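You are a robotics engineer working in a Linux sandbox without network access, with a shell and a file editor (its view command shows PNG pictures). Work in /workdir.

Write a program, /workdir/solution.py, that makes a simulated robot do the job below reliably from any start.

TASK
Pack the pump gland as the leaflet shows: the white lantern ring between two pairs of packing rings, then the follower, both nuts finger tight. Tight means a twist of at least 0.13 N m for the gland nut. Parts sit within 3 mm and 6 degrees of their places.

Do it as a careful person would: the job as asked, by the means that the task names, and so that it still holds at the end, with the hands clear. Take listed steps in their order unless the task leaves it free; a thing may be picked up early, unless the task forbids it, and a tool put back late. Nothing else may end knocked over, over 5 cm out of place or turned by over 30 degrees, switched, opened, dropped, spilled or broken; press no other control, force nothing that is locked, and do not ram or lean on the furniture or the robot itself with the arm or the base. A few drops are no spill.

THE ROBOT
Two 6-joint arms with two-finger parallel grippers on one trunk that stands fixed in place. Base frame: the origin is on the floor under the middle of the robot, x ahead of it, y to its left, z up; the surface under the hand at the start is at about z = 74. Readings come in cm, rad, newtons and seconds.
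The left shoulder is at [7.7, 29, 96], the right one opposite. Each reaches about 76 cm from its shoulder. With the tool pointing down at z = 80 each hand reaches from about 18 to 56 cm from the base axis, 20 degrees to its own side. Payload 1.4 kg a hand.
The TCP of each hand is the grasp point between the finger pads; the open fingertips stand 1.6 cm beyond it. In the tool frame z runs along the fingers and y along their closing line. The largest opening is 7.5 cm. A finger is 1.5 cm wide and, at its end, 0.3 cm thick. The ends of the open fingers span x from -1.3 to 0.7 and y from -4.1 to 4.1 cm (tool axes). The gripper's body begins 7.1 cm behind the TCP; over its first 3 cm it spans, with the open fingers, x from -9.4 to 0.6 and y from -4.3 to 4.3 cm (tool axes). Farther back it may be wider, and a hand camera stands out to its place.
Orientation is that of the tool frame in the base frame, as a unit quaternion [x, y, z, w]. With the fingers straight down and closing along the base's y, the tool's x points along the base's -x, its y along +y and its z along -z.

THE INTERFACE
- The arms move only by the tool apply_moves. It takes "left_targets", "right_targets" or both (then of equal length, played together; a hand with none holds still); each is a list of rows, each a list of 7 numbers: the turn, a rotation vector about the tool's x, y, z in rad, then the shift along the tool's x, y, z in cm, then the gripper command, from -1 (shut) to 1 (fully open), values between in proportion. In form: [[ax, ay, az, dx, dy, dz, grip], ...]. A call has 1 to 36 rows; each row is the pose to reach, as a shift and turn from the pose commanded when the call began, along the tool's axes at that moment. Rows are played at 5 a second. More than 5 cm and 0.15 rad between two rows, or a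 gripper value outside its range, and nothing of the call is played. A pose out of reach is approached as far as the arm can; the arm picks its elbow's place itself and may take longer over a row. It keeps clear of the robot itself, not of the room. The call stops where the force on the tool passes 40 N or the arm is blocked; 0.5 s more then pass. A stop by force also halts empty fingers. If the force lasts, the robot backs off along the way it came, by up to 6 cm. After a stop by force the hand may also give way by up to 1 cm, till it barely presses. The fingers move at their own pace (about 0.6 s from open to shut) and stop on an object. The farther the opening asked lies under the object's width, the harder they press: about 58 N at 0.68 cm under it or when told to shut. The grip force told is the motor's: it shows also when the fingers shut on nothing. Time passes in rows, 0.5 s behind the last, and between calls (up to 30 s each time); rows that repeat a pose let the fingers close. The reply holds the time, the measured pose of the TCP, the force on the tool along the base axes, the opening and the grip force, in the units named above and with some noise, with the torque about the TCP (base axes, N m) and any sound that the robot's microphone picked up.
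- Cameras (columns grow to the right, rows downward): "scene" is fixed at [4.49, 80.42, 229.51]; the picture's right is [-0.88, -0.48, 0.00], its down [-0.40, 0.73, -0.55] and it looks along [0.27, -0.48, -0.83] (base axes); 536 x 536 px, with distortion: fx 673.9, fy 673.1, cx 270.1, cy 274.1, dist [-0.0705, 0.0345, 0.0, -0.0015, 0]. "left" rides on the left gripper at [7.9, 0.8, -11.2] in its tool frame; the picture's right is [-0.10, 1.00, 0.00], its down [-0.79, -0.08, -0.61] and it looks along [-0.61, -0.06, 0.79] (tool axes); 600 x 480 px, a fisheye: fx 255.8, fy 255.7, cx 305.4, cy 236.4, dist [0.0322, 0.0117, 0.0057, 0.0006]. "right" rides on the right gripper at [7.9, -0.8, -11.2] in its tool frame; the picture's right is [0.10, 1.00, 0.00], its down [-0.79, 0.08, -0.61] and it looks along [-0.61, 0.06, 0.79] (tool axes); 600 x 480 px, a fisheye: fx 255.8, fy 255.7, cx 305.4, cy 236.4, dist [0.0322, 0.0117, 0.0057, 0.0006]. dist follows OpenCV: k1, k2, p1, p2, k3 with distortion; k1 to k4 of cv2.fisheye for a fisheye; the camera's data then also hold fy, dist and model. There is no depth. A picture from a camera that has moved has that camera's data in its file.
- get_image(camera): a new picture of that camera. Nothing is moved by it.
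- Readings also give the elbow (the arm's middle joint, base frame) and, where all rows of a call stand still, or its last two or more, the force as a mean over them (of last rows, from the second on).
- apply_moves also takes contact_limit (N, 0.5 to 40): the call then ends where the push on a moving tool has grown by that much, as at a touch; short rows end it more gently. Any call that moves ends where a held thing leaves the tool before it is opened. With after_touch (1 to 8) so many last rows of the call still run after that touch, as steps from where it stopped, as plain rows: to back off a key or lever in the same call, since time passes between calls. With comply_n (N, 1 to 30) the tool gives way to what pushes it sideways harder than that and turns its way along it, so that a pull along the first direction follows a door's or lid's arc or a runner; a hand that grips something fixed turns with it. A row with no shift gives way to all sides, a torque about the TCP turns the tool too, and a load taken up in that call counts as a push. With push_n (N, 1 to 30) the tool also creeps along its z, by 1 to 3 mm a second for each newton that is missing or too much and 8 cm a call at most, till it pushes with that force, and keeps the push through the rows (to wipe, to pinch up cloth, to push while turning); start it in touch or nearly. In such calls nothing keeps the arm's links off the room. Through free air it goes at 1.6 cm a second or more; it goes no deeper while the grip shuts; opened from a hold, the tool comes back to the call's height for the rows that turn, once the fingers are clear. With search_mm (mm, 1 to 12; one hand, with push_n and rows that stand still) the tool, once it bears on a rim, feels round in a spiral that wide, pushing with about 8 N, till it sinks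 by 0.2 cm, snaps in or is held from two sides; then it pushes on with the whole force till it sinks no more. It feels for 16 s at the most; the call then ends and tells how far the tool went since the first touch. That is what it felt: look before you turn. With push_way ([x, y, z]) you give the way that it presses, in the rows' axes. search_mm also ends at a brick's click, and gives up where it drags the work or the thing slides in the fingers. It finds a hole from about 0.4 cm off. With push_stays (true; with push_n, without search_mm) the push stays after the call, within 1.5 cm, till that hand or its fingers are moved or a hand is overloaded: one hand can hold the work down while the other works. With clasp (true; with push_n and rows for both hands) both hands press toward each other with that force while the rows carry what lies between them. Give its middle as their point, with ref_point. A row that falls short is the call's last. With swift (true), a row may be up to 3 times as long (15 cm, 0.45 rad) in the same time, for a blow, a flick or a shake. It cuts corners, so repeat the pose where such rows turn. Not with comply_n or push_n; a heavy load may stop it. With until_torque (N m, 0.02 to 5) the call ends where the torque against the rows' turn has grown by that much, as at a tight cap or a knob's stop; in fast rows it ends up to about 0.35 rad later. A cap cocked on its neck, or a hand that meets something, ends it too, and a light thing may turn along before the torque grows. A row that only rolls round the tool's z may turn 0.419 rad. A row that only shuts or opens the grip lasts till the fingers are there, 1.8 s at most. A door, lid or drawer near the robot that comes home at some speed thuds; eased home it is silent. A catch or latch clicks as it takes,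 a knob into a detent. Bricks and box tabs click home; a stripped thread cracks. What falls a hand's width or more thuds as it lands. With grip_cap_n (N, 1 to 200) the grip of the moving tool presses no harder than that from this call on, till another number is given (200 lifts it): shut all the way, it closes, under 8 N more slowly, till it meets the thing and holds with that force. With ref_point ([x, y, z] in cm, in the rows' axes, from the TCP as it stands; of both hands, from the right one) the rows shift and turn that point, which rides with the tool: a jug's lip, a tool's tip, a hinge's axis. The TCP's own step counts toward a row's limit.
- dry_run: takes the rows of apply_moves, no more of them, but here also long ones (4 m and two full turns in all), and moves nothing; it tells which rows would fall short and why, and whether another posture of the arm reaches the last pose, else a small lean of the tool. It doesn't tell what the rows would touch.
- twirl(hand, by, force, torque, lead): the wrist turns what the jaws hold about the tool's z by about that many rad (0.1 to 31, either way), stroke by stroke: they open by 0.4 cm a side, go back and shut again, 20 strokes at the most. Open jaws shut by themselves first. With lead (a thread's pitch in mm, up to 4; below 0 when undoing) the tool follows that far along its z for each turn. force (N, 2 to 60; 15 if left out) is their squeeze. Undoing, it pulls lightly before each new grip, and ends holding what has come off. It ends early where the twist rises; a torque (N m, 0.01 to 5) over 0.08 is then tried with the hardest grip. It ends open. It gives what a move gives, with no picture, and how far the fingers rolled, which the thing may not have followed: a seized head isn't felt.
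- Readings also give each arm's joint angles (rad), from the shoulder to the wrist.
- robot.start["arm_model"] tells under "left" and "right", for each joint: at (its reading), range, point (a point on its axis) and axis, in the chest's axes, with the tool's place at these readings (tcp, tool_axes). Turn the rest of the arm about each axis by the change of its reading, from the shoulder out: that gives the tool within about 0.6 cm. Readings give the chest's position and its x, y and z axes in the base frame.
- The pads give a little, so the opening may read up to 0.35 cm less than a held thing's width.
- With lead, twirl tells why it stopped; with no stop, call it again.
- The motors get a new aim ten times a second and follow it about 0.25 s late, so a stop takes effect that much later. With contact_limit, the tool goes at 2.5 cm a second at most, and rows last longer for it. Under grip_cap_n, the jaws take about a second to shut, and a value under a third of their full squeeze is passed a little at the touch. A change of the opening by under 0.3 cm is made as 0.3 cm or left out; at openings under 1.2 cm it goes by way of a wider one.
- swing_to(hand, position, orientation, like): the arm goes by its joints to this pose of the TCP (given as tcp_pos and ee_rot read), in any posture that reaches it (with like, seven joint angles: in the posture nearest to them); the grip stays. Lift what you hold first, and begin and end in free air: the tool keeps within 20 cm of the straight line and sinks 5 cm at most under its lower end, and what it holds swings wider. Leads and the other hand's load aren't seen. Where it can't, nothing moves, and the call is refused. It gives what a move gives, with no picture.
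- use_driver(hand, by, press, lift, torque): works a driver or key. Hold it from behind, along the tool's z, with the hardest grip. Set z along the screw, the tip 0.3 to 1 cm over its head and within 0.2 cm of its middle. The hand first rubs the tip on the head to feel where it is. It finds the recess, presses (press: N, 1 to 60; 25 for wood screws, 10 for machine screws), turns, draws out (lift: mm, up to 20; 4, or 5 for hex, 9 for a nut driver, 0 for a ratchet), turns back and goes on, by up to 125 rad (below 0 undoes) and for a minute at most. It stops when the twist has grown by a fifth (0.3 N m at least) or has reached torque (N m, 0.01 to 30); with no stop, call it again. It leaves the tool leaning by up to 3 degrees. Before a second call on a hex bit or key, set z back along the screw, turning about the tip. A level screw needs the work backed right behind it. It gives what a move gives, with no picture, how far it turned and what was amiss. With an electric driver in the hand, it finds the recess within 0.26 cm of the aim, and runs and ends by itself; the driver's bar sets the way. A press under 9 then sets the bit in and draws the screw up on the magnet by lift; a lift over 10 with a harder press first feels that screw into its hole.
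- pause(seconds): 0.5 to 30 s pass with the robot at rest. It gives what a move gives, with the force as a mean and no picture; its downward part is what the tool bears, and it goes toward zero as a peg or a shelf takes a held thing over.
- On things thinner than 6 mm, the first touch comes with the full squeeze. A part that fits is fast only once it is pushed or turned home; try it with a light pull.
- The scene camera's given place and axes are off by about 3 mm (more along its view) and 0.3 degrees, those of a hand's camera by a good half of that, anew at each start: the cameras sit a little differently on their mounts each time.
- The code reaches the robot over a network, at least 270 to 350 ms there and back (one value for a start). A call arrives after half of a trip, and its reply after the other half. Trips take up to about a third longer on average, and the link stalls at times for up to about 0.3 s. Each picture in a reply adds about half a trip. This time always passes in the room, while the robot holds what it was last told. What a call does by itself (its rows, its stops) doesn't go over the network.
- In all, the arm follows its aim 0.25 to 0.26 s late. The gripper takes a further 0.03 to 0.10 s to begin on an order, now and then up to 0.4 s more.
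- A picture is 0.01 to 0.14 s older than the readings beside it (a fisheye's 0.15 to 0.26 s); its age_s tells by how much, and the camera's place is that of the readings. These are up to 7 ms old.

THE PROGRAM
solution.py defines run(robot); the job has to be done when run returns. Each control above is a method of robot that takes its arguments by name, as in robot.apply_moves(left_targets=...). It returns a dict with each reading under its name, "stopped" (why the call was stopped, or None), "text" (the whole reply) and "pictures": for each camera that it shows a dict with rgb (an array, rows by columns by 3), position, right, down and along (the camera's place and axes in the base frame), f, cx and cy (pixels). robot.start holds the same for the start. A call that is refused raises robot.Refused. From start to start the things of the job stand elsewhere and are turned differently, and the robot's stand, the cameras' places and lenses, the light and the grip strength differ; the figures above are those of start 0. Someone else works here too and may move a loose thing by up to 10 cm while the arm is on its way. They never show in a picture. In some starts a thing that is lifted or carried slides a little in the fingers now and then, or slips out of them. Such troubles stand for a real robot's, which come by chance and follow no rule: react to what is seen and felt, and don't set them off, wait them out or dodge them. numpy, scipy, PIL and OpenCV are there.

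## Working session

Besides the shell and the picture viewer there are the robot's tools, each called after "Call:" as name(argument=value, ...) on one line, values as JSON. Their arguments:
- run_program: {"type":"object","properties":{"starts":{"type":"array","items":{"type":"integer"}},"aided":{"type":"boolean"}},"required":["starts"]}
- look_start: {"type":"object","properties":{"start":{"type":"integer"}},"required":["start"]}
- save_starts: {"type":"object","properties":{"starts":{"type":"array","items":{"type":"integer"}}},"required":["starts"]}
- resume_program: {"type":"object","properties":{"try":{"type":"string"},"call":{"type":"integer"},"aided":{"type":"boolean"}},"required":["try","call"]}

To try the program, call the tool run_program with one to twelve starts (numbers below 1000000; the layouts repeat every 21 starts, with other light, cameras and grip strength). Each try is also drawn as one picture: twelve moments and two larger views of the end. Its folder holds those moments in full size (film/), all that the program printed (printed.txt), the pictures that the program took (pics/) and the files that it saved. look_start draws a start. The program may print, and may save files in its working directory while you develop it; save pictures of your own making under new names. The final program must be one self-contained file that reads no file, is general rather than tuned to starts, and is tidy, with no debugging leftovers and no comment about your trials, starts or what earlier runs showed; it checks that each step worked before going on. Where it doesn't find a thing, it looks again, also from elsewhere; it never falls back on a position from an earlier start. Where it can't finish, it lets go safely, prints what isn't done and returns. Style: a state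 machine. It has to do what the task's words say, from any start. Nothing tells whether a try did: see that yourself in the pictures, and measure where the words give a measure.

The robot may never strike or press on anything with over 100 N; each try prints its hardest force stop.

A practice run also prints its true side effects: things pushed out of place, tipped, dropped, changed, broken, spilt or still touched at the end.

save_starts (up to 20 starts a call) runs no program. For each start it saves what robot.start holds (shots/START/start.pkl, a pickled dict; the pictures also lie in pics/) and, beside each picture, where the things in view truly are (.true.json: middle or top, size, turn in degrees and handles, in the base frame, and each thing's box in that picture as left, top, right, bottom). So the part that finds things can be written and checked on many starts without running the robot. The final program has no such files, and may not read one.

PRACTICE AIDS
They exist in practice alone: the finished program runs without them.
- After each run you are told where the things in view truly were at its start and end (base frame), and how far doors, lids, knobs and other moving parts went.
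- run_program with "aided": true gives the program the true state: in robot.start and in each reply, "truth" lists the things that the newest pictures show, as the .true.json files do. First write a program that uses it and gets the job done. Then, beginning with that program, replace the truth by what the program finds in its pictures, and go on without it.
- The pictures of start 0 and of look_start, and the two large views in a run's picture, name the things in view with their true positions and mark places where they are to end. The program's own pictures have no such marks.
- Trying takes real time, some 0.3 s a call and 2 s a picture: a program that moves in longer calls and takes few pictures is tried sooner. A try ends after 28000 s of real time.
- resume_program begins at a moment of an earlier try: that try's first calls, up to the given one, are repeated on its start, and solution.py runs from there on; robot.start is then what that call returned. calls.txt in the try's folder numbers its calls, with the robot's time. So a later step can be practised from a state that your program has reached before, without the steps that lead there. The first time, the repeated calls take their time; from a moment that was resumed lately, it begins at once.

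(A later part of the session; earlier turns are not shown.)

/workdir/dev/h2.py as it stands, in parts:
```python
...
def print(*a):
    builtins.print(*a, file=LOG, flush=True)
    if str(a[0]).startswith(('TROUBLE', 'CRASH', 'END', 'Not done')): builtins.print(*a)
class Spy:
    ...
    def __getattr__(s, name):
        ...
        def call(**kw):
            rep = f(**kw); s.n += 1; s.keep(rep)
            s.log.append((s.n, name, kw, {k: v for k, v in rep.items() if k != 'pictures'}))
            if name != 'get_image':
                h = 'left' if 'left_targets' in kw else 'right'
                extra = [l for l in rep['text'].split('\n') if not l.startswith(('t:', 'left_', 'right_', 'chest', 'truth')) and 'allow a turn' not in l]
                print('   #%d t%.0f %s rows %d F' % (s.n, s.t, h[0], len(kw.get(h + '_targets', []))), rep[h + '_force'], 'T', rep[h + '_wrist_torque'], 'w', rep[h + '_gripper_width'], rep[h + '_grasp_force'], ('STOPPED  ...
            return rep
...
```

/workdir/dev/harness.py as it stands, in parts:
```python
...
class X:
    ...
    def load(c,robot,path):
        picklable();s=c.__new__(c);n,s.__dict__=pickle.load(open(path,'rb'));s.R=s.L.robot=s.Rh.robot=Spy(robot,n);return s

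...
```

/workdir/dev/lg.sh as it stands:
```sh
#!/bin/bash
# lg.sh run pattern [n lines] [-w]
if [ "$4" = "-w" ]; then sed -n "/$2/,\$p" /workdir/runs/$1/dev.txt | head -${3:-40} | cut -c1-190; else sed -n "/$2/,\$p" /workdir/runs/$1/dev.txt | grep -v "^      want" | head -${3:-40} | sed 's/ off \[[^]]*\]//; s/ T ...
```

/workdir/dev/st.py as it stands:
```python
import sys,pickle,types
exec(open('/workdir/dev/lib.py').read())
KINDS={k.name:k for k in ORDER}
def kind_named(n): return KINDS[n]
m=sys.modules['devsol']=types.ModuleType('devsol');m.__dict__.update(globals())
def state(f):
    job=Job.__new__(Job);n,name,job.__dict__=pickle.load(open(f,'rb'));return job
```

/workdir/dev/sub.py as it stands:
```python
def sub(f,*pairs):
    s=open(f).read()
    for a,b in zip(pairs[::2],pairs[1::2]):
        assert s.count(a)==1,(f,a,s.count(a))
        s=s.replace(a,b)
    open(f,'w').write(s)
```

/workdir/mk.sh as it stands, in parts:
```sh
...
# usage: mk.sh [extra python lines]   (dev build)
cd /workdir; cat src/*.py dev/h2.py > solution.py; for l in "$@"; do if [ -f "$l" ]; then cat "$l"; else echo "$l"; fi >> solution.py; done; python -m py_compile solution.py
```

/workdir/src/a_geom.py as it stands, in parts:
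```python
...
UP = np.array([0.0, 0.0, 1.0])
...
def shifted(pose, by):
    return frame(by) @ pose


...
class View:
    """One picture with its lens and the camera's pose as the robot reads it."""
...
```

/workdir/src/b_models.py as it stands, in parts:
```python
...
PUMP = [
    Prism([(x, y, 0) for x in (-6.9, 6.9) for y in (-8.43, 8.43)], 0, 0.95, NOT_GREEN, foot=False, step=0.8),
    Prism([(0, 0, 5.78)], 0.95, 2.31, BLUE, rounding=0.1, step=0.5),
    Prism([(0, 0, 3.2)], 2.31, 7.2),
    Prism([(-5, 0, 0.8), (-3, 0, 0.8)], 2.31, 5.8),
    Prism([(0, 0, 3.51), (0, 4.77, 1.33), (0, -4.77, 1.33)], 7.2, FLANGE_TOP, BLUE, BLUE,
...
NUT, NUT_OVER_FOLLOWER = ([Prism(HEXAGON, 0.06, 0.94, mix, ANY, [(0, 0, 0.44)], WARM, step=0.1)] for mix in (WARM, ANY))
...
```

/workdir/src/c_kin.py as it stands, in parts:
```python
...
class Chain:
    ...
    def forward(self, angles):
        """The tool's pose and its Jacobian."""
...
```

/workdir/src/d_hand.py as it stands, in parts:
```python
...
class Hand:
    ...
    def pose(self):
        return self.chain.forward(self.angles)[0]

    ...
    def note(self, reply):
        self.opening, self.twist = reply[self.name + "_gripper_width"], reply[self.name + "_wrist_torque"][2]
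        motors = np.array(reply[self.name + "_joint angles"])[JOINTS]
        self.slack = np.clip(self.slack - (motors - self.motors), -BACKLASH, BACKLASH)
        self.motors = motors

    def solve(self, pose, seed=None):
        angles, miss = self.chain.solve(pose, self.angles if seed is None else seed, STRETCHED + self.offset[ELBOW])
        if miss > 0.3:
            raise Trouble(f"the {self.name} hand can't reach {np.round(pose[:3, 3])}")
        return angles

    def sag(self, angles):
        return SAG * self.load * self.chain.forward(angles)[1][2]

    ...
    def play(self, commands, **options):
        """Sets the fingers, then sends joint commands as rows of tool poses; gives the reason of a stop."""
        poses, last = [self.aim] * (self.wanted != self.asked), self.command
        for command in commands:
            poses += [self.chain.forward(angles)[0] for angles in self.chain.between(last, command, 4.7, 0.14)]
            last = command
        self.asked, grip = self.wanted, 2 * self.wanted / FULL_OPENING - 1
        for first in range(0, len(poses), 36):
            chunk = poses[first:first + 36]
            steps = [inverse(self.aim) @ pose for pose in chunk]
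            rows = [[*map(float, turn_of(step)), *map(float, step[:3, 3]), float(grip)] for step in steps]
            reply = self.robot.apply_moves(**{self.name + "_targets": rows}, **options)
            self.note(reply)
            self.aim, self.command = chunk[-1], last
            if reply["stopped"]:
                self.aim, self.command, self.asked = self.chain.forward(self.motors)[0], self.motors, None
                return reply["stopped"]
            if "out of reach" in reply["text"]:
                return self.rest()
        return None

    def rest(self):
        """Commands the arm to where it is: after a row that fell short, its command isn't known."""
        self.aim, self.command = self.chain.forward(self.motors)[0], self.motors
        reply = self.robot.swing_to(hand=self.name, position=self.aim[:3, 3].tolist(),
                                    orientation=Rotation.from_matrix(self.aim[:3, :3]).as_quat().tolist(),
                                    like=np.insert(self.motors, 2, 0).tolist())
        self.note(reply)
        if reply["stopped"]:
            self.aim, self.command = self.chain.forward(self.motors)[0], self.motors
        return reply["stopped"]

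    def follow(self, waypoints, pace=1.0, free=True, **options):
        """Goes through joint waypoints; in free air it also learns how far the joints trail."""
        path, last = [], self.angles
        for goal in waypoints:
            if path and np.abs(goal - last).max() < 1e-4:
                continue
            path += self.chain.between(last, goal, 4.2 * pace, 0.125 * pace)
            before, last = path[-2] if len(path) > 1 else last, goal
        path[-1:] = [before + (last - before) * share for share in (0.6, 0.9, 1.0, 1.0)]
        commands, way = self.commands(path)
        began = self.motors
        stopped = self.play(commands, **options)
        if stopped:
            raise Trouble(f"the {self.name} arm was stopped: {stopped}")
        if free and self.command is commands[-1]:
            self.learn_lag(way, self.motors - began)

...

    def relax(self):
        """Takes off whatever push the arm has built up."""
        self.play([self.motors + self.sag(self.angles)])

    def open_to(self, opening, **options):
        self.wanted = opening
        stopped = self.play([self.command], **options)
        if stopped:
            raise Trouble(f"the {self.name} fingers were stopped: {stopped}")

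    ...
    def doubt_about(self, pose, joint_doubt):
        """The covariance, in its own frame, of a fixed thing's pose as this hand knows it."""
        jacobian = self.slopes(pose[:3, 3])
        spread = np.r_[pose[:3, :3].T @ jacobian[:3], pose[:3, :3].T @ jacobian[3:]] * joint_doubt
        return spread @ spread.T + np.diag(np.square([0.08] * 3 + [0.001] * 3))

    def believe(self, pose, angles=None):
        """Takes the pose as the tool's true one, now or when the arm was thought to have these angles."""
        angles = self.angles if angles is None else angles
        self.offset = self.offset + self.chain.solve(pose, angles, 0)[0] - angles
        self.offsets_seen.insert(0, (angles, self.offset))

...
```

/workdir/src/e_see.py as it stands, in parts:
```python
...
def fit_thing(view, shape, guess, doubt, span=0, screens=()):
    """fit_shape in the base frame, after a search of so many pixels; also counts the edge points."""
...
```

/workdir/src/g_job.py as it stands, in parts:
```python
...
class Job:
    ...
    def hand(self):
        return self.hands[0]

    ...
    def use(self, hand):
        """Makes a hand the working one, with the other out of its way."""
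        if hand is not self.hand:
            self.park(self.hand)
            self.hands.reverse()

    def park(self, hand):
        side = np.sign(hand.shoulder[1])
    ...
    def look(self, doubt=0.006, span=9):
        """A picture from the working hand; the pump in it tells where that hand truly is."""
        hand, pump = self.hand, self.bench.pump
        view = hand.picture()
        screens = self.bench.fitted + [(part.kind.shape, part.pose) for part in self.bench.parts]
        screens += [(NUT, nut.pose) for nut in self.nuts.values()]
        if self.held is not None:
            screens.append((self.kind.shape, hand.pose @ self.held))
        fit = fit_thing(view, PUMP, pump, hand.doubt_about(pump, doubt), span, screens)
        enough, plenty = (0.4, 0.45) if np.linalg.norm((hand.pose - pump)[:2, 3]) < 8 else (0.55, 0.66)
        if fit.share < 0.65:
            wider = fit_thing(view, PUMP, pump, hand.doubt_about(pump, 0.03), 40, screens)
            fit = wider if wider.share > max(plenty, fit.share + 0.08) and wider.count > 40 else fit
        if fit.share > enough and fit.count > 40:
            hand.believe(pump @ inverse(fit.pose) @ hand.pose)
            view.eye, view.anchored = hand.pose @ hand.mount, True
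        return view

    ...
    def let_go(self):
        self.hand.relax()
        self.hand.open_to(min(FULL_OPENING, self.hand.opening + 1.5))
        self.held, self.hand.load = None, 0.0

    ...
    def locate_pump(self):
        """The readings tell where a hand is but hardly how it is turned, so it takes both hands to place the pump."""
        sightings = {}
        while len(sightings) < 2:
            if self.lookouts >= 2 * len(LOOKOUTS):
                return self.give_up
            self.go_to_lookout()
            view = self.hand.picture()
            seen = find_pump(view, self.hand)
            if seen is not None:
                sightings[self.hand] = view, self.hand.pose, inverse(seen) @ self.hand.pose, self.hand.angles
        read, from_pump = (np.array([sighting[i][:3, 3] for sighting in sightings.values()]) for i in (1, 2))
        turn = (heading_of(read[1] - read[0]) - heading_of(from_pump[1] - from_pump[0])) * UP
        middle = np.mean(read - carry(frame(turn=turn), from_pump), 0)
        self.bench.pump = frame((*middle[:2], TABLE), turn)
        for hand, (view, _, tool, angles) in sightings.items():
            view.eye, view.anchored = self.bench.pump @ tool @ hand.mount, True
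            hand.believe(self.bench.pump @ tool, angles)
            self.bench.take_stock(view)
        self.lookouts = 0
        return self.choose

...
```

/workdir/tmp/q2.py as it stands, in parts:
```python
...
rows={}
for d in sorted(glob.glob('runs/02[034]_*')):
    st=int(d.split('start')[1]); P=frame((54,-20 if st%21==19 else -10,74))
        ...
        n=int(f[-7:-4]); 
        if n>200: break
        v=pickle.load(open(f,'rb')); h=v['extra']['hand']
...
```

```bash
cd /workdir && dev/lg.sh 025_start49 "== descend done 5 call 179" 30 -w | sed 's/ T \[[^]]*\]//'; grep "^   @" runs/025_start49/dev.txt | awk 'NR>55' | sed 's/ corner.*//' | cut -c1-110 | awk 'NR%3==0' | head -50
```

```text
== descend done 5 call 179 t 312 right follower cost 8.6 at [ 55.9  -32.93  74.01] head 62 lean 35 open 7.5 seat 75
   #180 t316 r rows 7 F [12.1, -2.9, 1.9] w 7.5 0.0  
      want [1, -50, 102, -38, -3, 18] miss [1, -40, 35, -7, -3, 11] trail [4, -64, 50, -27, -22, 23] lag [[-8, -36, -19, -26, -22, -13], [14, 17, 28, 23, 15, 20]]
   #181 t318 r rows 7 F [0.0, 1.0, 2.6] w 7.5 0.1  
      want [1, 62, 317, -391, -3, 11] miss [1, -11, 24, -9, -3, 5] trail [3, 7, 52, -35, -25, 25] lag [[-8, -36, -19, -32, -25, -13], [14, 10, 38, 23, 15, 23]]
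   @182 pump 0.63/82 2:0.63/0.58 jump [-0.09  0.13  0.05] off [  1  27 -52  47 -18  21] corner [  1.8  -23.27   4.16]
      part 0.85/207 [  1.61 -23.13  -0.01] tilt [-0.7  0.5] yaw -13.8 inhand [3.11 0.25 5.04] TRUE [55.7, -33.2, 75.3] -103.0 0
   #183 t321 r rows 6 F [1.3, 0.9, 2.7] w 7.5 0.0  
      want [-2, 40, 46, -85, 0, 7] miss [9, -2, 18, -6, 0, 1] trail [2, 6, 55, -38, 0, 24] lag [[-1, -36, -19, -34, -25, -13], [14, 7, 40, 23, 15, 24]]
   @184 pump 0.71/72 jump [ 0.01 -0.12  0.06] off [ -1  26 -52  48 -18  21] corner [  1.95 -23.97   1.74]
      part 0.85/214 [  1.61 -23.2   -0.  ] tilt [-0.9  0.3] yaw -13.9 inhand [1.34 0.69 3.32] TRUE [55.7, -33.2, 75.3] -103.0 0
   #185 t324 r rows 6 F [-10.4, 2.1, 1.4] w 7.5 0.1  
      want [8, 16, 0, 6, -6, 10] miss [6, 1, 16, -15, 1, -3] trail [19, 8, 16, 7, -24, 20] lag [[-1, -36, -19, -34, -24, -13], [17, 8, 40, 13, 15, 21]]
   #186 t325 r rows 5 F [-8.9, 2.3, 2.1] w 7.5 0.1  
      want [6, 8, 0, 1, 2, -3] miss [1, -3, 23, -11, -9, 3] trail [18, 4, 23, 2, 5, -10] lag [[-1, -36, -19, -34, -24, -11], [18, 5, 40, 5, 8, 21]]
   #187 t327 r rows 5 F [-8.6, 1.7, 0.7] w 7.5 0.1  
      want [3, 8, 0, 14, -4, 3] miss [1, 3, 19, 0, -2, -3] trail [18, 6, 19, 5, -26, 17] lag [[-1, -36, -19, -34, -25, -11], [18, 6, 40, 5, 8, 18]]
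   @188 pump 0.80/74 jump [-0.02 -0.11  0.  ] off [ -4  26 -52  48 -18  18] corner [  2.14 -23.68   1.62]
      part 0.81/213 [  1.54 -23.36   0.01] tilt [-1.1  0.3] yaw -14.0 inhand [1.68 0.66 2.92] TRUE [55.7, -33.2, 75.3] -103.0 0
   #189 t330 r rows 6 F [-8.3, 2.6, 1.3] w 7.5 0.0  
      want [0, 11, 0, 23, 1, -1] miss [0, -3, 28, -5, 1, -1] trail [7, 1, 28, -1, -1, 2] lag [[-1, -36, -19, -34, -25, -11], [18, 3, 40, 1, 8, 18]]
   #190 t332 r rows 6 F [-9.3, 3.5, 1.7] w 7.5 0.1  
      want [0, 11, 0, 24, 0, -1] miss [2, 2, 22, 5, 0, -1] trail [3, 3, 22, 5, 0, 0] lag [[-1, -36, -19, -34, -25, -11], [18, 3, 40, 3, 8, 18]]
   #191 t334 r rows 6 F [-6.7, 0.9, 1.9] w 7.5 0.1  
      want [2, 12, 0, 27, -1, -2] miss [0, -2, 30, -1, 3, -2] trail [17, 0, 30, 2, -23, 0] lag [[-1, -36, -19, -34, -23, -11], [17, 1, 40, 2, 8, 18]]
   @192 pump 0.73/74 jump [ 0.04  0.05 -0.  ] off [ -3  28 -55  49 -20  18] corner [  2.33 -23.58   1.73]
      part 0.81/210 [  1.56 -23.28  -0.04] tilt [-1.3  0.2] yaw -13.8 inhand [1.87 0.73 3.02] TRUE [55.7, -33.2, 75.3] -103.0 0
   #193 t336 r rows 6 F [-8.6, 2.9, 0.1] w 7.5 0.0  
      want [0, 14, 0, 29, 1, -2] miss [0, 2, 31, -1, 1, -2] trail [7, 1, 31, 1, 9, 0] lag [[-1, -36, -19, -34, -23, -11], [17, 1, 40, 1, 9, 18]]
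   #194 t339 r rows 7 F [-8.2, 2.8, 1.2] w 7.5 0.0  
   @165 pump 0.76/293 jump [ 0.03  0.1  -0.03] off [ -7 -25  49 -43 -15 -10]
   @172 pump 0.59/271 2:0.59/0.58 jump [ 0.09  0.15 -0.05] off [ -8 -24  50 -43 -11  -6]
   @182 pump 0.63/82 2:0.63/0.58 jump [-0.09  0.13  0.05] off [  1  27 -52  47 -18  21]
   @192 pump 0.73/74 jump [ 0.04  0.05 -0.  ] off [ -3  28 -55  49 -20  18]
   @205 pump 0.67/246 2:0.63/0.67 jump [ 0.    0.08 -0.37] off [ -3  47 -76  59 -14  24]
   @212 pump 0.71/82 jump [-0.11 -0.    0.03] off [ -2  32 -59  57 -16  18]
   @222 pump 0.68/77 jump [0.05 0.   0.01] off [ -1  34 -64  57 -19  17]
   @235 pump 0.73/322 jump [ 0.02 -0.19 -0.5 ] off [ -2  55 -90  65 -17  28]
   @243 pump 0.79/307 jump [-0.24 -0.27 -0.24] off [ -5  33 -55  60 -17  19]
   @250 pump 0.87/147 jump [ 0.11  0.12 -0.01] off [-14 -26  29 -28 -20 -13]
   @259 pump 0.74/218 jump [-0.03  0.08  0.07] off [  4  53 -99  79 -10  14]
   @268 pump 0.51/190 2:0.43/0.51 NOANCHOR jump [0. 0. 0.] off [ 10  45 -90  83 -11  12]
   @278 pump 0.52/266 2:0.48/0.52 NOANCHOR jump [0. 0. 0.] off [ 10  45 -90  83 -11  12]
   @289 pump 0.73/253 jump [ 0.16 -0.05  0.05] off [ -11   79 -144  108   -4    0]
   @297 pump 0.72/247 jump [0.02 0.19 0.02] off [  -7   79 -143  110   -5    1]
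   @305 pump 0.66/203 jump [0.11 0.05 0.25] off [  -8   86 -155  121   -4    1]
   @314 pump 0.70/198 jump [-0.14 -0.09 -0.29] off [  -8   95 -165  124   -2    0]
   @324 pump 0.76/243 jump [0.13 0.07 0.3 ] off [  -9   95 -174  128    0    3]
   @334 pump 0.64/209 2:0.59/0.64 jump [-0.41 -0.14 -0.19] off [  -8  105 -190  144    1    5]
   @342 pump 0.62/195 2:0.62/0.60 jump [-0.65 -0.23 -0.22] off [  -8  136 -250  178   -1    7]
   @350 pump 0.67/220 jump [0.14 0.19 0.24] off [  -8  135 -256  172    0    2]
   @359 pump 0.75/232 jump [0.2  0.08 0.06] off [  -7  126 -239  160    3    6]
   @366 pump 0.59/206 2:0.57/0.59 jump [-0.5  -0.4  -0.11] off [  -7  113 -211  162    4    8]
   @376 pump 0.64/247 2:0.64/0.64 jump [ 0.16 -0.06  0.05] off [ -10   69 -122   88   -7    0]
   @384 pump 0.65/217 jump [-0.07  0.02 -0.44] off [ -10  106 -179  123  -10   -1]
   @397 pump 0.89/329 jump [-0.11 -0.01 -0.3 ] off [-17  28 -26  38 -13   4]
   @405 pump 0.77/285 jump [-0.09 -0.11  0.01] off [-13  24 -34  42 -14   8]
   @414 pump 0.68/148 2:0.63/0.68 jump [0.01 0.02 0.22] off [-15  18 -25  38 -11   6]
   @422 pump 0.63/99 2:0.63/0.61 jump [-0.   -0.   -0.01] off [-18  17 -25  38 -15   4]
   @431 pump 0.68/243 jump [ 0.11  0.04 -0.  ] off [  -8   62 -110   99   -3   -2]
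   @439 pump 0.59/193 2:0.57/0.59 jump [-0.3  -0.18 -0.39] off [  -8   64 -103  101   -2   -3]
   @449 pump 0.59/80 2:0.57/0.59 jump [0.28 0.4  0.27] off [ -8  25 -31  33 -16   7]
   @458 pump 0.24/127 2:0.20/0.24 NOANCHOR jump [0. 0. 0.] off [ -8  25 -31  33 -16   7]
   @465 pump 0.71/129 jump [-0.18 -0.22 -0.03] off [ -12   66 -115  106   -4   -2]
   @477 pump 0.70/126 jump [0.11 0.14 0.01] off [ -10   79 -146  118   -8   -3]
   @485 pump 0.27/129 2:0.16/0.27 NOANCHOR jump [0. 0. 0.] off [  -9   98 -187  135   -9   -2]
   @495 pump 0.21/144 2:0.11/0.21 NOANCHOR jump [0. 0. 0.] off [  -9   98 -187  135   -9   -2]
   @507 pump 0.27/139 2:0.14/0.27 NOANCHOR jump [0. 0. 0.] off [  -9   98 -187  135   -9   -2]
   @519 pump 0.27/128 2:0.16/0.27 NOANCHOR jump [0. 0. 0.] off [  -9   98 -187  135   -9   -2]
   @531 pump 0.31/124 2:0.12/0.31 NOANCHOR jump [0. 0. 0.] off [  -9   98 -187  135   -9   -2]
   @541 pump 0.49/94 2:0.13/0.49 jump [-0.84 -0.27 -0.29] off [  -6   57 -103  118   11  -20]
   @553 pump 0.54/106 2:0.50/0.54 jump [0.11 0.01 0.01] off [  -7   56 -106  115    7  -22]
   @563 pump 0.62/121 2:0.60/0.62 jump [0.13 0.08 0.08] off [  -8   57 -106  113   -2  -24]
   @573 pump 0.61/119 2:0.54/0.61 jump [-0.45  0.02 -0.22] off [  -8   57 -102  116   -4  -19]
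   @587 pump 0.59/117 2:0.59/0.57 jump [ 0.04  0.03 -0.16] off [ -11   59 -106  111   -7  -19]
   @597 pump 0.56/132 2:0.56/0.53 jump [0.21 0.01 0.17] off [ -11   54 -103  114   -6  -19]
   @609 pump 0.37/230 2:0.37/0.33 NOANCHOR jump [0. 0. 0.] off [-15  18 -25  38 -11   6]
   @620 pump 0.39/174 2:0.39/0.37 NOANCHOR jump [0. 0. 0.] off [-17  21 -21  36 -14  -1]
   @630 pump 0.42/165 2:0.39/0.42 NOANCHOR jump [0. 0. 0.] off [-17  21 -21  36 -14  -1]
   @641 pump 0.80/127 jump [ 0.14  0.05 -0.  ] off [ -10   92 -173  129   -5   -1]
```

```bash
cd /workdir && cat > tmp/q3.py <<'EOF'
import re,glob,sys,numpy as np,ast
for d in sorted(glob.glob('/workdir/runs/02[345]_*')):
    R={'l':[],'r':[]};st=None
    for l in open(d+'/dev.txt'):
        m=re.match(r'== (\w+)',l)
        if m: st=m[1]
        m=re.match(r'   #\d+ t\d+ (\w)',l)
        if m: h=m[1]
        m=re.match(r'      want (\[.*?\]) miss (\[.*?\]) trail (\[.*?\])',l)
        if m and st in('descend','align','approach'): R[h].append([ast.literal_eval(x) for x in m.groups()])
    o=d[14:]+' L%2d'%(int(d.split('start')[1])%21)
    for h in 'rl':
        A=np.array(R[h],float)
        if not len(A): continue
        o+=' || '+h
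        for j in (1,2,3):
            mv=A[:,0,j]-A[:,1,j]
            f=lambda k:'%4.0f'%np.median(A[k,2,j]) if k.sum()>1 else '   .'
            o+=' [%s %s]'%(f((mv<-6)&(A[:,0,j]<=0)),f((mv>6)&(A[:,0,j]>=0)))
        k=A[:,0,2]==0; o+=' drift %4.1f'%np.mean(np.abs(A[k,1,2]))
    print(o)
EOF
python tmp/q3.py; sed -i "s/runs\/02\[034\]_\*/runs\/025_*/; s/if n>200: break/if n>460: break/" tmp/q2.py; python tmp/q2.py
```

```text
023_start26 L 5 || r [ -36   26] [ -21   15] [ -26   20] drift  0.9 || l [ -48    8] [ -10   22] [ -22   23] drift  1.1
023_start34 L13 || r [ -34   24] [ -20   17] [ -26   18] drift  0.2 || l [ -32   28] [ -27   14] [ -24   17] drift  1.2
023_start36 L15 || r [ -36   24] [ -21   16] [ -17   15] drift  1.3 || l [ -34   25] [ -13   16] [ -27   17] drift  0.9
023_start38 L17 || r [ -31   25] [ -19   12] [ -20   20] drift  1.1 || l [ -33   26] [ -11   14] [ -23   19] drift  0.8
023_start48 L 6 || r [ -34   22] [ -18   18] [ -21   16] drift  0.7 || l [ -38   27] [ -21   14] [ -22   20] drift  0.6
023_start54 L12 || r [ -28   25] [ -24   15] [ -21   17] drift  1.2 || l [ -35   28] [ -16   13] [ -24   18] drift  1.3
024_start40 L19 || r [ -37   24] [ -19   19] [ -26   16] drift  1.0 || l [   .    .] [   .    .] [   .    .] drift  nan
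024_start47 L 5 || r [ -33   24] [ -19   15] [ -24   15] drift  0.7 || l [ -31   25] [ -19   12] [ -28   20] drift  0.8
024_start52 L10 || r [ -26   26] [ -20   16] [ -21   15] drift  0.7 || l [ -37   26] [ -19   15] [ -21   21] drift  1.9
024_start55 L13 || r [ -33   25] [ -22   16] [ -24   20] drift  0.1 || l [ -36   30] [ -23   14] [ -23   16] drift  0.8
024_start57 L15 || r [ -36   26] [ -20   16] [ -20   16] drift  0.2 || l [ -36   25] [ -20   14] [ -23   18] drift  1.1
024_start59 L17 || r [ -32   26] [ -20   14] [ -22   18] drift  0.8 || l [ -35   27] [ -22   16] [ -26   19] drift  0.5
025_start42 L 0 || r [ -37   29] [ -21   16] [ -19   15] drift  1.8 || l [ -34   27] [ -21   12] [ -22   20] drift  0.9
025_start44 L 2 || r [ -29   24] [ -12   16] [ -24   10] drift  0.7 || l [ -35   26] [ -22   17] [ -27   18] drift  1.4
025_start45 L 3 || r [ -33   26] [ -20   14] [ -26   22] drift  1.6 || l [ -35   26] [ -16   16] [ -22   18] drift  4.4
025_start46 L 4 || r [ -30   22] [ -16   14] [ -22   14] drift  1.4 || l [ -37   27] [ -20   16] [ -21   17] drift  0.4
025_start49 L 7 || r [ -68   -2] [  21   48] [ -35   -4] drift 26.3 || l [ -33   29] [ -20   16] [ -24   16] drift  0.4
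025_start50 L 8 || r [ -30   25] [ -18   17] [ -26   19] drift  2.0 || l [ -34   23] [ -16   15] [ -23   17] drift  0.0
025_start51 L 9 || r [ -30   25] [ -16   15] [ -19   14] drift  0.8 || l [ -27   28] [ -22   15] [ -26   20] drift  1.7
025_start76 L13 || r [ -31   26] [ -20   11] [ -21   21] drift  1.6 || l [ -41   26] [ -12   17] [ -24   17] drift  1.0
025_start42 | r [ 0.1 -0.3 -0.3] [-1.6  2.4  7.2] | l [-0.4  0.7 -0.4] [-1.1  3.1  2.6] || r [ 0.4 -0.5 -0.7] || l [ 0.2  1.1 -1.3]
025_start44 | r [-0.2  0.1  0.4] [-1.2 -0.9 -1.8] | l [-0.2  1.  -0.8] [2.4 2.2 0. ] || r [-0.2  0.  -0. ] || l [ 0.3  1.  -1.8]
025_start45 | r [ 0.2 -0.6 -0.4] [-2.9  3.1  3.4] | l [0.3 0.3 0.4] [-0.2 -1.7 -0.4] || r [ 0.3 -0.5 -1. ] || l [-0.3 -0.3  0.2]
025_start46 | r [-0.2  0.1  0.7] [-0.6 -2.8  2.1] | l [-0.2  0.3 -0.1] [-1.3  1.1  3. ] || r [-0.1  0.2  0.4] || l [-0.2  0.4 -0.6]
025_start49 | r [-0.3 -0.4 -0. ] [ 0.3  1.7 -1.1] | l [-0.1  0.2  0.3] [-1.6 -0.7 -0.6] || r [-0.2 -0.5 -0.4] || l [-0.3  0.2  0.1]
025_start50 | r [-0.2 -0.3 -0.2] [-1.2  3.3  1.2] | l [-0.4  0.3  0.2] [ 0.1  1.2 -0.4] || r [ 0.1 -0.5 -0.8] || l [ 0.   0.4 -0.5]
025_start51 | r [-0.2  0.1  0.3] [-2.  -0.4  0.9] | l [-0.5 -0.5  0.4] [-2.7 -1.7 -0.2] || r [-0.1  0.  -0.2] || l [-0.5 -0.1  0.4]
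025_start76 | r [-0.2  0.4  0.7] [ 1.5 -2.7  3.5] | l [-0.4  0.1  0.2] [-1.7  0.  -0.2] || r [-0.   0.1  0.6] || l [-0.2  0.4 -0.2]
numpy/_core/fromnumeric.py:3860: RuntimeWarning: Mean of empty slice.
  return _methods._mean(a, axis=axis, dtype=dtype,
numpy/_core/_methods.py:144: RuntimeWarning: invalid value encountered in scalar divide
  ret = ret.dtype.type(ret / rcount)
```

```bash
cd /workdir && grep "want" runs/025_start49/dev.txt | sed -n '8,10p' | cut -c1-100; grep -n -B1 -A1 STOPPED runs/025_start49/dev.txt | cut -c1-200; dev/lg.sh 025_start45 "== grasp done 1" 42 -w | sed 's/ T \[[^]]*\]//; s/ lag .*//'
```

```text
      want [-1, 199, 214, -418, -4, 0] miss [3, 4, 4, 1, -2, 0] trail [-7, 24, 21, -27, -13, -3] lag
      want [11, 74, 21, -85, -2, 4] miss [0, 6, -5, 0, -1, 1] trail [8, 28, 13, -27, -13, 17] lag [[
      want [1, 16, 0, -20, 0, 1] miss [-2, 5, 0, 0, 0, 1] trail [6, 30, 0, -26, -3, 1] lag [[-8, -23
179-== align done 2 call 84 t 152
180:   #85 t156 l rows 9 F [0.0, 0.1, -0.5] T [-0.01, 0.01, 0.05] w 0.0 0.1 STOPPED stopped in row 6 (left hand): the held thing left the tool; the commanded pose is now the measured one stopped in ro
181-      want [0, -297, -166, 463, 0, 0] miss [0, -27, -34, 74, 0, 0] trail [0, 0, 0, 0, 0, 0] lag [[-8, -39, -21, -25, -21, -14], [6, 30, 11, 20, 22, 16]]
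== grasp done 1 call 51 t 97
   #52 t100 l rows 2 F [-0.6, -1.5, 0.6] w 4.32 26.6  
   @53 pump 0.51/150 2:0.46/0.51 NOANCHOR jump [0. 0. 0.] off [-19 -39  42 -22   0  -3] corner [-10.82  30.11   0.41]
      part 0.95/58 [-10.67  29.86   0.28] tilt [-0.5  0.6] yaw 0.3 inhand [0.62 0.   1.89] TRUE [43.2, 19.5, 74.5] -119.0 0
== align done 1 call 53 t 100
   #54 t103 l rows 8 F [-1.0, -0.4, -3.5] w 4.32 26.8  
      want [0, -377, -229, 607, 0, 0] miss [0, -1, -2, 6, 0, 0] trail [-2, -27, -26, 23, -2, -2]
   #55 t107 l rows 14 F [-0.4, 0.1, 2.3] w 4.3 26.3  
      want [609, 800, -1137, 102, 579, 844] miss [-6, 12, -4, -1, 2, 1] trail [0, 32, 12, -22, 18, 11]
   @56 pump 0.80/312 2:0.17/0.80 jump [-1.07 -0.58 -0.82] off [ 15 -50  90 -59  24  18] corner [-1.66 -0.63 13.57]
      part 0.95/74 [-1.42 -0.83 13.44] tilt [-4.6  3.9] yaw 21.1 inhand [0.6  0.   1.91] TRUE [52.5, -10.8, 88.0] -94.0 6
   #57 t109 l rows 6 F [-3.3, 1.6, 0.6] w 4.3 25.8  
      want [-30, 235, -467, 331, -24, -32] miss [0, -5, 22, -4, -1, 1] trail [-9, 24, -3, 18, -18, -12]
   @58 pump 0.78/305 jump [-0.08  0.56 -0.27] off [  9 -81 158 -86  25  16] corner [-0.14  0.66 13.05]
      part 0.93/74 [ 0.12  0.45 12.87] tilt [-0.5  0.4] yaw 20.7 inhand [ 0.59 -0.    1.94] TRUE [54.0, -9.5, 87.4] -95.0 1
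   #59 t112 l rows 5 F [-5.1, 4.9, 0.2] w 4.3 26.0  
      want [5, 13, 0, -13, -5, 4] miss [5, -12, 8, -13, 1, 0] trail [8, 13, 8, -34, -16, 9]
   #60 t114 l rows 5 F [-1.5, 2.5, -0.9] w 4.3 25.8  
      want [5, -8, 0, -7, 1, 0] miss [4, 1, 39, 17, 1, 0] trail [10, -24, 39, -17, -2, 0]
   #61 t116 l rows 8 F [-1.5, 2.4, -1.1] w 4.3 26.5  
      want [4, 19, 0, 44, 2, -1] miss [1, 14, -49, 31, -2, -1] trail [10, 29, -49, 49, 15, 2]
   @62 pump 0.80/277 jump [-0.12 -0.08 -0.03] off [  11  -95  187 -104   25   18] corner [-0.43  0.33 11.82]
      part 0.86/64 [-0.18  0.12 11.64] tilt [0.  0.4] yaw 20.5 inhand [ 0.59 -0.    1.93] TRUE [53.8, -9.8, 86.2] -95.0 1
== thread_shaft done 1 call 62 t 116
   #63 t121 l rows 16 F [1.1, -0.1, 1.4] w 4.3 26.1  
      want [0, 22, 0, 0, 0, 0] miss [0, 8, -21, 33, -2, 0] trail [2, 33, -21, 11, 13, 0]
   @64 pump 0.86/276 jump [ 0.03 -0.04  0.05] off [  11 -101  198 -114   25   17] corner [-0.22  0.2  10.63]
      part 0.64/51 [ 0.02 -0.01 10.48] tilt [-2.6  2.3] yaw 20.6 inhand [ 0.58 -0.01  1.91] TRUE [54.0, -10.0, 85.0] -94.0 4
== drop_ring done 1 call 64 t 121
TROUBLE drop_ring 1 64 the left hand can't reach [53. -9. 85.]
== recover done 1 call 64 t 121
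== align done 1 call 64 t 121
   #65 t123 l rows 6 F [3.5, -3.2, -2.7] w 4.3 26.3  
      want [0, -89, 0, 54, 0, 0] miss [0, -7, -5, -7, 0, 0] trail [1, -31, -5, 22, 2, 0]
   #66 t126 l rows 8 F [-5.5, 3.4, 0.0] w 4.3 26.5  
      want [0, -34, 106, -64, 0, -3] miss [0, 6, -25, 9, 0, 3] trail [-1, 31, -10, -14, 0, -10]
   @67 pump 0.84/295 jump [ 0.17 -0.14  0.19] off [  12  -96  184 -112   29   16] corner [-1.19  1.05 13.3 ]
      part 0.95/77 [-0.91  0.82 13.13] tilt [-3.1  2.3] yaw 20.3 inhand [ 0.56 -0.    1.95] TRUE [53.1, -9.2, 87.6] -95.0 4
TROUBLE align 1 67 the left hand can't reach [53. -9. 89.]
== recover done 1 call 67 t 126
== align done 1 call 67 t 126
   #68 t128 l rows 6 F [-1.7, 1.7, -3.9] w 4.3 26.2  
```

```bash
cd /workdir && grep -c NOANCHOR runs/025_*/dev.txt; grep -h -A0 "NOANCHOR" runs/02[45]_start{76,42,44,45,46,50,51,47,52,57,59,40}/dev.txt 2>/dev/null | sed 's/jump.*corner//' | cut -c1-80 | head -30; cat > tmp/q4.py <<'EOF'
exec(open('/workdir/dev/st.py').read())
import time
d='runs/025_start49'; j=state(d+'/s_486_align.pkl'); h=j.hand
for n in (458,485,489,491,495,507,519,531,609,620,630):
    v=pickle.load(open(f'{d}/v_{n}.pkl','rb')); view=View(v['picture']); view.eye=v['eye']; view.blocked=np.unpackbits(v['blocked']).reshape(480,600)
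    h.motors,h.offset,h.slack=v['extra']['angles'],np.zeros(6),np.zeros(6)
    pump=j.bench.pump; scr=j.bench.fitted+([(NUT,h.pose@v['extra']['held'])] if v['extra']['held'] is not None else [])
    t=time.time(); out=[]
    for sh in [(0,0,0),(1,0,0),(-1,0,0),(0,1,0),(0,-1,0),(0,0,1),(0,0,-1)]:
        f=fit_thing(view,PUMP,shifted(pump,np.array(sh)*1.0),h.doubt_about(pump,0.03),20,scr); out.append('%.2f'%f.share)
    print(n,v['state'],*out,'%.1fs'%(time.time()-t))
EOF
python tmp/q4.py
```

```text
runs/025_start42/dev.txt:29
runs/025_start44/dev.txt:27
runs/025_start45/dev.txt:28
runs/025_start46/dev.txt:35
runs/025_start49/dev.txt:54
runs/025_start50/dev.txt:22
runs/025_start51/dev.txt:23
runs/025_start76/dev.txt:31
   @42 pump 0.59/206 2:0.53/0.59 NOANCHOR  [-14.54  30.27   3.36]
--
   @44 pump 0.46/231 2:0.42/0.46 NOANCHOR  [-13.8   30.5    0.99]
--
   @47 pump 0.43/198 2:0.43/0.43 NOANCHOR  [-14.28  30.39   0.29]
--
   @49 pump 0.31/121 2:0.31/0.31 NOANCHOR  [-14.25  30.39   0.29]
--
   @74 pump 0.51/315 2:0.51/0.51 NOANCHOR  [ 0.35 19.94  3.13]
--
   @76 pump 0.43/288 2:0.43/0.27 NOANCHOR  [ 0.47 19.72  0.39]
--
   @80 pump 0.46/284 2:0.46/0.46 NOANCHOR  [ 0.58 19.69  0.17]
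--
   @82 pump 0.43/284 2:0.43/0.40 NOANCHOR  [ 0.62 19.79  0.17]
--
   @98 pump 0.83/29 NOANCHOR  [ 1.81 36.35 15.94]
--
   @101 pump 0.83/36 NOANCHOR  [ 1.72 36.54  2.93]
--
   @103 pump 0.74/35 NOANCHOR  [ 1.81 36.5   0.2 ]
--
   @106 pump 0.78/36 NOANCHOR  [ 1.85 36.27 -0.04]
--
   @108 pump 0.78/36 NOANCHOR  [ 1.8  36.18 -0.07]
--
   @138 pump 0.36/119 2:0.36/0.33 NOANCHOR  [11.27  6.19  0.66]
--
   @142 pump 0.33/109 2:0.30/0.33 NOANCHOR  [11.34  6.41  0.17]
--
458 descend 0.24 0.29 0.22 0.23 0.36 0.21 0.38 0.3s
485 align 0.26 0.48 0.08 0.50 0.23 0.24 0.14 0.3s
489 align 0.22 0.54 0.16 0.18 0.22 0.21 0.19 0.3s
491 align 0.16 0.44 0.19 0.25 0.23 0.15 0.11 0.3s
495 align 0.25 0.42 0.20 0.27 0.21 0.19 0.09 0.3s
507 align 0.27 0.51 0.21 0.32 0.30 0.30 0.28 0.3s
519 align 0.29 0.47 0.14 0.26 0.22 0.24 0.08 0.3s
531 align 0.31 0.55 0.23 0.35 0.24 0.31 0.42 0.3s
609 set_down 0.33 0.36 0.31 0.33 0.32 0.36 0.32 0.3s
620 descend 0.37 0.45 0.37 0.42 0.39 0.43 0.41 0.3s
630 grasp 0.42 0.47 0.47 0.38 0.45 0.40 0.31 0.3s
```

```bash
cd /workdir && dev/lg.sh 025_start49 "== descend done 2 call 77" 22 | cut -c1-160; echo; for d in runs/02[345]_*; do grep -A4 "== grasp done 2" $d/dev.txt | grep "part" | head -1 | sed 's/.*inhand//; s/TRUE.*//' | tr '\n' ' '; done; ls runs/025_start49/pics | sed -n '/^08[0-9]/p' | tr '\n' ' '
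```

```text
== descend done 2 call 77 t 141 left lantern ring cost 9.2 at [52.2   2.27 74.18] head -60 lean 49 open 6.2 seat -40
   #78 t144 l rows 7 F [-7.5, 1.8, -0.3] w 6.19 0.0  
   #79 t146 l rows 7 F [-0.8, -0.2, 3.2] w 6.19 0.1  
   @80 pump 0.49/239 2:0.49/0.48 NOANCHOR jump [ 0.  0. -0.] corner [-2.3  12.39  3.53]
      part 0.66/119 [-1.99 12.12  0.04] tilt [-0.2 -0.1] yaw 0.2 inhand [3.14 0.14 4.18] TRUE [52.1, 2.0, 74.7] -76.0 0
   #81 t149 l rows 6 F [-4.9, 3.8, 3.0] w 6.19 0.1  
   @82 pump 0.46/109 2:0.43/0.46 NOANCHOR jump [ 0. -0.  0.] corner [-2.23 12.38  0.51]
      part 0.76/119 [-1.98 12.    0.06] tilt [-0.2  0.6] yaw 0.3 inhand [0.79 0.03 2.24] TRUE [52.1, 2.0, 74.7] -76.0 0
== grasp done 2 call 82 t 149
   #83 t152 l rows 2 F [-4.6, 2.7, 2.5] w 4.28 28.7  
   @84 pump 0.52/105 2:0.51/0.52 NOANCHOR jump [0. 0. 0.] corner [-2.06 12.35  0.55]
      part 0.69/119 [-1.8  11.97  0.1 ] tilt [-0.4  1.2] yaw 0.0 inhand [0.79 0.03 2.24] TRUE [52.2, 2.1, 74.7] -76.0 0
== align done 2 call 84 t 152
   #85 t156 l rows 9 F [0.0, 0.1, -0.5] w 0.0 0.1 STOPPED stopped in row 6 (left hand): the held thing left the tool; the commanded pose is now the measured one
TROUBLE align 2 85 the left arm was stopped: stopped in row 6 (left hand): the held thing left the tool; the commanded pose is now the measured one
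== recover done 2 call 85 t 156
   #86 t158 l rows 7 F [1.4, -0.6, -1.9] w 5.35 0.1  
   @87 pump 0.68/290 jump [ 0.06 -0.06 -0.  ] corner [-1.53 12.09 15.91]
== choose done 2 call 87 t 158
== approach done 2 call 87 t 158
   #88 t163 l rows 8 F [-9.0, 3.9, -2.1] w 6.24 0.1  
   @89 pump 0.77/308 jump [-0.02  0.02  0.05] corner [-0.88 12.17 15.53]

 [0.6  0.06 2.05]   [ 1.01 -0.01  1.87]   [ 0.9  -0.01  1.97]   [0.65 0.02 1.92]   [0.8  0.03 2.22]   [1.   0.02 2.01]   [0.71 0.01 1.93]   [1.   0.06 2.06]   [0.76 0.03 1.8 ]   [ 0.65 -0.    1.88]   [0.86 0.03 1.88]   [0.8  0.03 1.96]   [0.74 0.   1.93]   [ 0.63 -0.01  2.03]   [0.92 0.01 2.08]   [ 0.77 -0.02  2.02]   [0.79 0.03 2.24]   [0.83 0.02 1.93]   [0.71 0.01 1.99]   [ 0.87 -0.    1.89]  082_left.json 082_left.png 087_left.json 087_left.png 089_left.json 089_left.png 
```

```bash
cd /workdir && python - <<'EOF'
import pickle,glob
for f in sorted(glob.glob('runs/0*/log.pkl')):
    L=pickle.load(open(f,'rb'))
    for i,e in enumerate(L):
        if e[1]=='swing_to':
            h=e[2]['hand']; p=L[i-1][3]
            print(f[5:16],e[0],p['t'],e[3]['t'],p[h+'_tcp_pos'],e[3][h+'_tcp_pos'],e[3]['stopped'],[l for l in e[3]['text'].split('\n') if not l.startswith(('t:','left','right','chest','truth'))])
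EOF
python dev/tight.py '025_start[45][0125]' | grep -v "^   [0-9]" | cut -c1-100
```

```text
023_start26 43 83.4 84.4 [53.59, -10.24, 84.35] [53.59, -10.23, 84.35] None []
023_start26 259 460.6 461.6 [37.97, -10.55, 76.3] [37.96, -10.53, 76.3] None []
023_start36 165 301.0 302.1 [53.65, -9.17, 84.71] [53.63, -9.2, 84.7] None []
023_start54 47 95.2 96.3 [53.61, -9.31, 83.46] [53.55, -9.38, 83.5] None []
025_start42
      8 13 14 13 12 11 14 12 12 10 14 14 12 13 11 10 14  w 1.58..1.58 
      11 9 9 7 8 9 15 10 10 10 11 12 12 17 13 10 11  w 1.58..1.58 
      10 12 13 12 11 7 15 9 12 12 11 14 11 10 9 10 12  w 1.58..1.58 
      10 12 8 16 12 14 9 13 16 18 20 24 35 43 36 48 54  w 1.58..1.62 LEAVE
      17 17 13 18 21 20 28 24 20 26 28 24 30 31 24 24  w 1.58..1.58 
      21 28 36 37 35 41 49 52 57  w 1.62..1.62 LEAVE
      81  w 1.62..1.62 LEAVE
      51 52 55  w 1.58..1.62 LEAVE
025_start45
      8 14 10 15 11 16 14 14 11 11 13 10 8 14 12 11 9  w 1.60..1.60 
      19 12 13 12 14 13 14 13 14 14 21 20 26 31 31 42 49  w 1.60..1.62 
      43 54  w 1.62..1.63 LEAVE
      16 17 14 27 24 12 21 27 23 28 23 26 28 26 27 28 19  w 1.60..1.60 
      22 11 14 15 17 12 10 12 37 53 57  w 1.60..1.62 LEAVE
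      72  w 1.62..1.62 LEAVE
      56  w 1.62..1.62 LEAVE
025_start50
      13 11 12 8 15 12 12 12 11 13 16 13 11 14 13 10 11  w 1.59..1.59 
      11 14 11 10 10 12 12 10 10 10 14 10 11 11 11 12 11  w 1.59..1.59 
      12 14 11 14 12 13 8 11 13 19 23 28 35 38 50 54  w 1.59..1.63 LEAVE
      15 19 23 21 25 26 30 26 28 28 26 34 37 32 37 36 37  w 1.59..1.59 
      38 45 42 49 51 56  w 1.63..1.63 LEAVE
      69  w 1.59..1.59 LEAVE
      56  w 1.59..1.59 LEAVE
025_start51
      12 13 11 9 14 11 14 10 10 9 11 16 13 12 16 10 8  w 1.59..1.59 
      10 11 9 12 11 10 13 13 13 13 14 13 11 11 7 11 14  w 1.59..1.59 
      7 10 13 12 13 13 17 14 12 17 21 22 25 31 41 40 59  w 1.59..1.61 LEAVE
      11 18 24 22 26 23 24 28 27 32 28 34 28 28 27 33 37  w 1.59..1.60 
      36 35 38 40 43 48 51 57  w 1.60..1.61 LEAVE
      70  w 1.60..1.60 LEAVE
      46 47 61  w 1.60..1.61 LEAVE
```

```bash
cd /workdir && python - <<'EOF'
exec(open('dev/sub.py').read())
def block(f,start,end,new):
    s=open(f).read(); a=s.index(start); b=s.index(end,a)
    open(f,'w').write(s[:a]+new+s[b:])
block('src/d_hand.py','            if "out of reach" in reply','    def follow','''            if "out of reach" in reply["text"]:
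                self.rest()
                break
        return None

    def rest(self):
        """Commands the arm to where it is. That ends any push, and any doubt about its last command."""
        command = self.motors + self.sag(self.angles)
        aim = self.chain.forward(command)[0]
        with suppress(self.robot.Refused):
            reply = self.robot.swing_to(hand=self.name, position=aim[:3, 3].tolist(), like=np.insert(command, 2, 0).tolist(),
                                        orientation=Rotation.from_matrix(aim[:3, :3]).as_quat().tolist())
            self.note(reply)
            self.command = self.motors if reply["stopped"] else command
            self.aim = self.chain.forward(self.command)[0]

''')
block('src/d_hand.py','    def relax','    def open_to','')
sub('src/d_hand.py','if miss > 0.3:','if miss > 1:')
block('src/g_job.py','        fit = fit_thing(view, PUMP, pump, hand.doubt_about(pump, doubt), span, screens)','            hand.believe(pump @','''        fit = fit_thing(view, PUMP, pump, hand.doubt_about(pump, doubt), span, screens)
        over_pump = np.linalg.norm((hand.pose - pump)[:2, 3]) < 8
        enough, plenty = (0.4, 0.45) if over_pump else (0.55, 0.66)
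        for shift, wanted in [(0 * UP, 0.65)] + [(way, plenty) for way in (*np.eye(3), *-np.eye(3)) if over_pump]:
            if fit.share < wanted:
                wider = fit_thing(view, PUMP, shifted(pump, shift), hand.doubt_about(pump, 0.03), 40, screens)
                fit = wider if wider.share > max(plenty, fit.share + 0.08) and wider.count > 40 else fit
        if fit.share > enough and fit.count > 40:
''')
sub('src/g_job.py','self.hand.relax()','self.hand.rest()','''            self.hands.reverse()
''','''            self.hands.reverse()
            hand.rest()
''','''            return self.give_up
        if self.holding:
            return self.align''','''            return self.give_up
        hand.rest()
        if self.holding:
            return self.align''')
sub('dev/h2.py',"h = 'left' if 'left_targets' in kw else 'right'","h = kw.get('hand') or ('left' if 'left_targets' in kw else 'right')")
EOF
./mk.sh "MOST_TROUBLES=14"; grep -A14 "== align done 6" runs/025_start42/dev.txt | grep -v "^      want" | sed 's/ off \[[^]]*\]//; s/ T \[[^]]*\]//' | cut -c1-150 | head -3;  sed -n '/== align done 6/,/== start_nut/p' runs/025_start42/dev.txt | grep "part\|@" | sed 's/ off \[[^]]*\]//' | cut -c1-140; grep -B3 -A12 "== tamp_ring" runs/025_start44/dev.txt | grep "MOUTH\|==\|@" | cut -c1-150
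```

```text
== align done 6 call 224 t 410
   #225 t414 r rows 9 F [-0.4, 0.2, -4.2] w 1.62 27.9  
   #226 t418 r rows 17 F [8.1, 2.3, 1.9] w 1.62 28.1  
   @227 pump 0.76/135 jump [ 0.28 -0.33 -0.35] corner [ 0.16  4.71 13.61]
      part 0.79/119 [ 0.16  4.78 13.41] tilt [0.4 3.8] yaw 89.4 inhand [0.82 0.   1.8 ] TRUE [54.2, -5.2, 88.0] -31.0 2
   @230 pump 0.71/138 jump [ 0.11 -0.16 -0.01] corner [ 0.22  4.53 12.03]
      part 0.81/119 [ 0.21  4.56 11.85] tilt [2.8 4.7] yaw 89.3 inhand [0.85 0.   1.75] TRUE [54.2, -5.3, 86.4] -32.0 3
   @232 pump 0.70/129 jump [-0.26 -0.04 -0.09] corner [-0.25  4.65 11.95]
      part 0.87/119 [-0.26  4.63 11.78] tilt [0.8 0.1] yaw 88.8 inhand [0.88 0.   1.71] TRUE [53.8, -5.2, 86.3] -32.0 5
   @235 pump 0.67/128 jump [ 0.02 -0.06  0.02] corner [ 0.12  4.69 11.89]
      part 0.89/119 [ 0.12  4.64 11.74] tilt [-0.3 -0.2] yaw 89.0 inhand [0.9  0.   1.68] TRUE [54.1, -5.2, 86.3] -31.0 5
   @239 pump 0.72/120 jump [0.04 0.05 0.23] corner [ 0.02  5.02 12.13]
      part 0.87/119 [ 0.02  4.95 11.98] tilt [-0.3 -0.6] yaw 88.9 inhand [0.91 0.   1.65] TRUE [54.0, -4.9, 86.5] -31.0 5
   @243 pump 0.69/128 jump [ 0.01 -0.06 -0.02] corner [-0.07  4.64 11.57]
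      part 0.91/119 [-0.08  4.55 11.42] tilt [0.6 0.5] yaw 88.5 inhand [0.92 0.01 1.64] TRUE [53.9, -5.2, 85.9] -32.0 4
   @246 pump 0.74/126 jump [-0.14  0.12 -0.12] corner [-0.07  5.02 11.74]
      part 0.87/119 [-0.08  4.91 11.6 ] tilt [ 0.3 -0.4] yaw 88.8 inhand [0.93 0.   1.62] TRUE [53.9, -4.8, 86.1] -31.0 5
   @250 pump 0.74/132 jump [ 0.08 -0.13 -0.13] corner [ 0.08  4.74 11.84]
      part 0.88/119 [ 0.07  4.62 11.69] tilt [0.3 0.5] yaw 88.3 inhand [0.94 0.01 1.61] TRUE [54.1, -5.1, 86.2] -32.0 5
== check_ring done 1 call 70 t 130
   @71 pump 0.67/299 2:0.64/0.67 jump [-0.2  -0.28  0.13] off [   0   74 -111  111   10  -22] corner [-0.6  -0.4   8.63]
      MOUTH 0.07/30 [('p', 76.9), ('p', 82.7)]
== tamp_ring done 1 call 71 t 130
== check_ring done 1 call 75 t 140
   @76 pump 0.73/283 jump [ 0.29  0.41 -0.19] off [  -7   77 -111  111   11  -26] corner [-0.13  0.61  9.34]
      MOUTH 0.90/30 [('p', 76.9), ('p', 77.9)]
== choose done 2 call 76 t 140
== approach done 2 call 76 t 140
```

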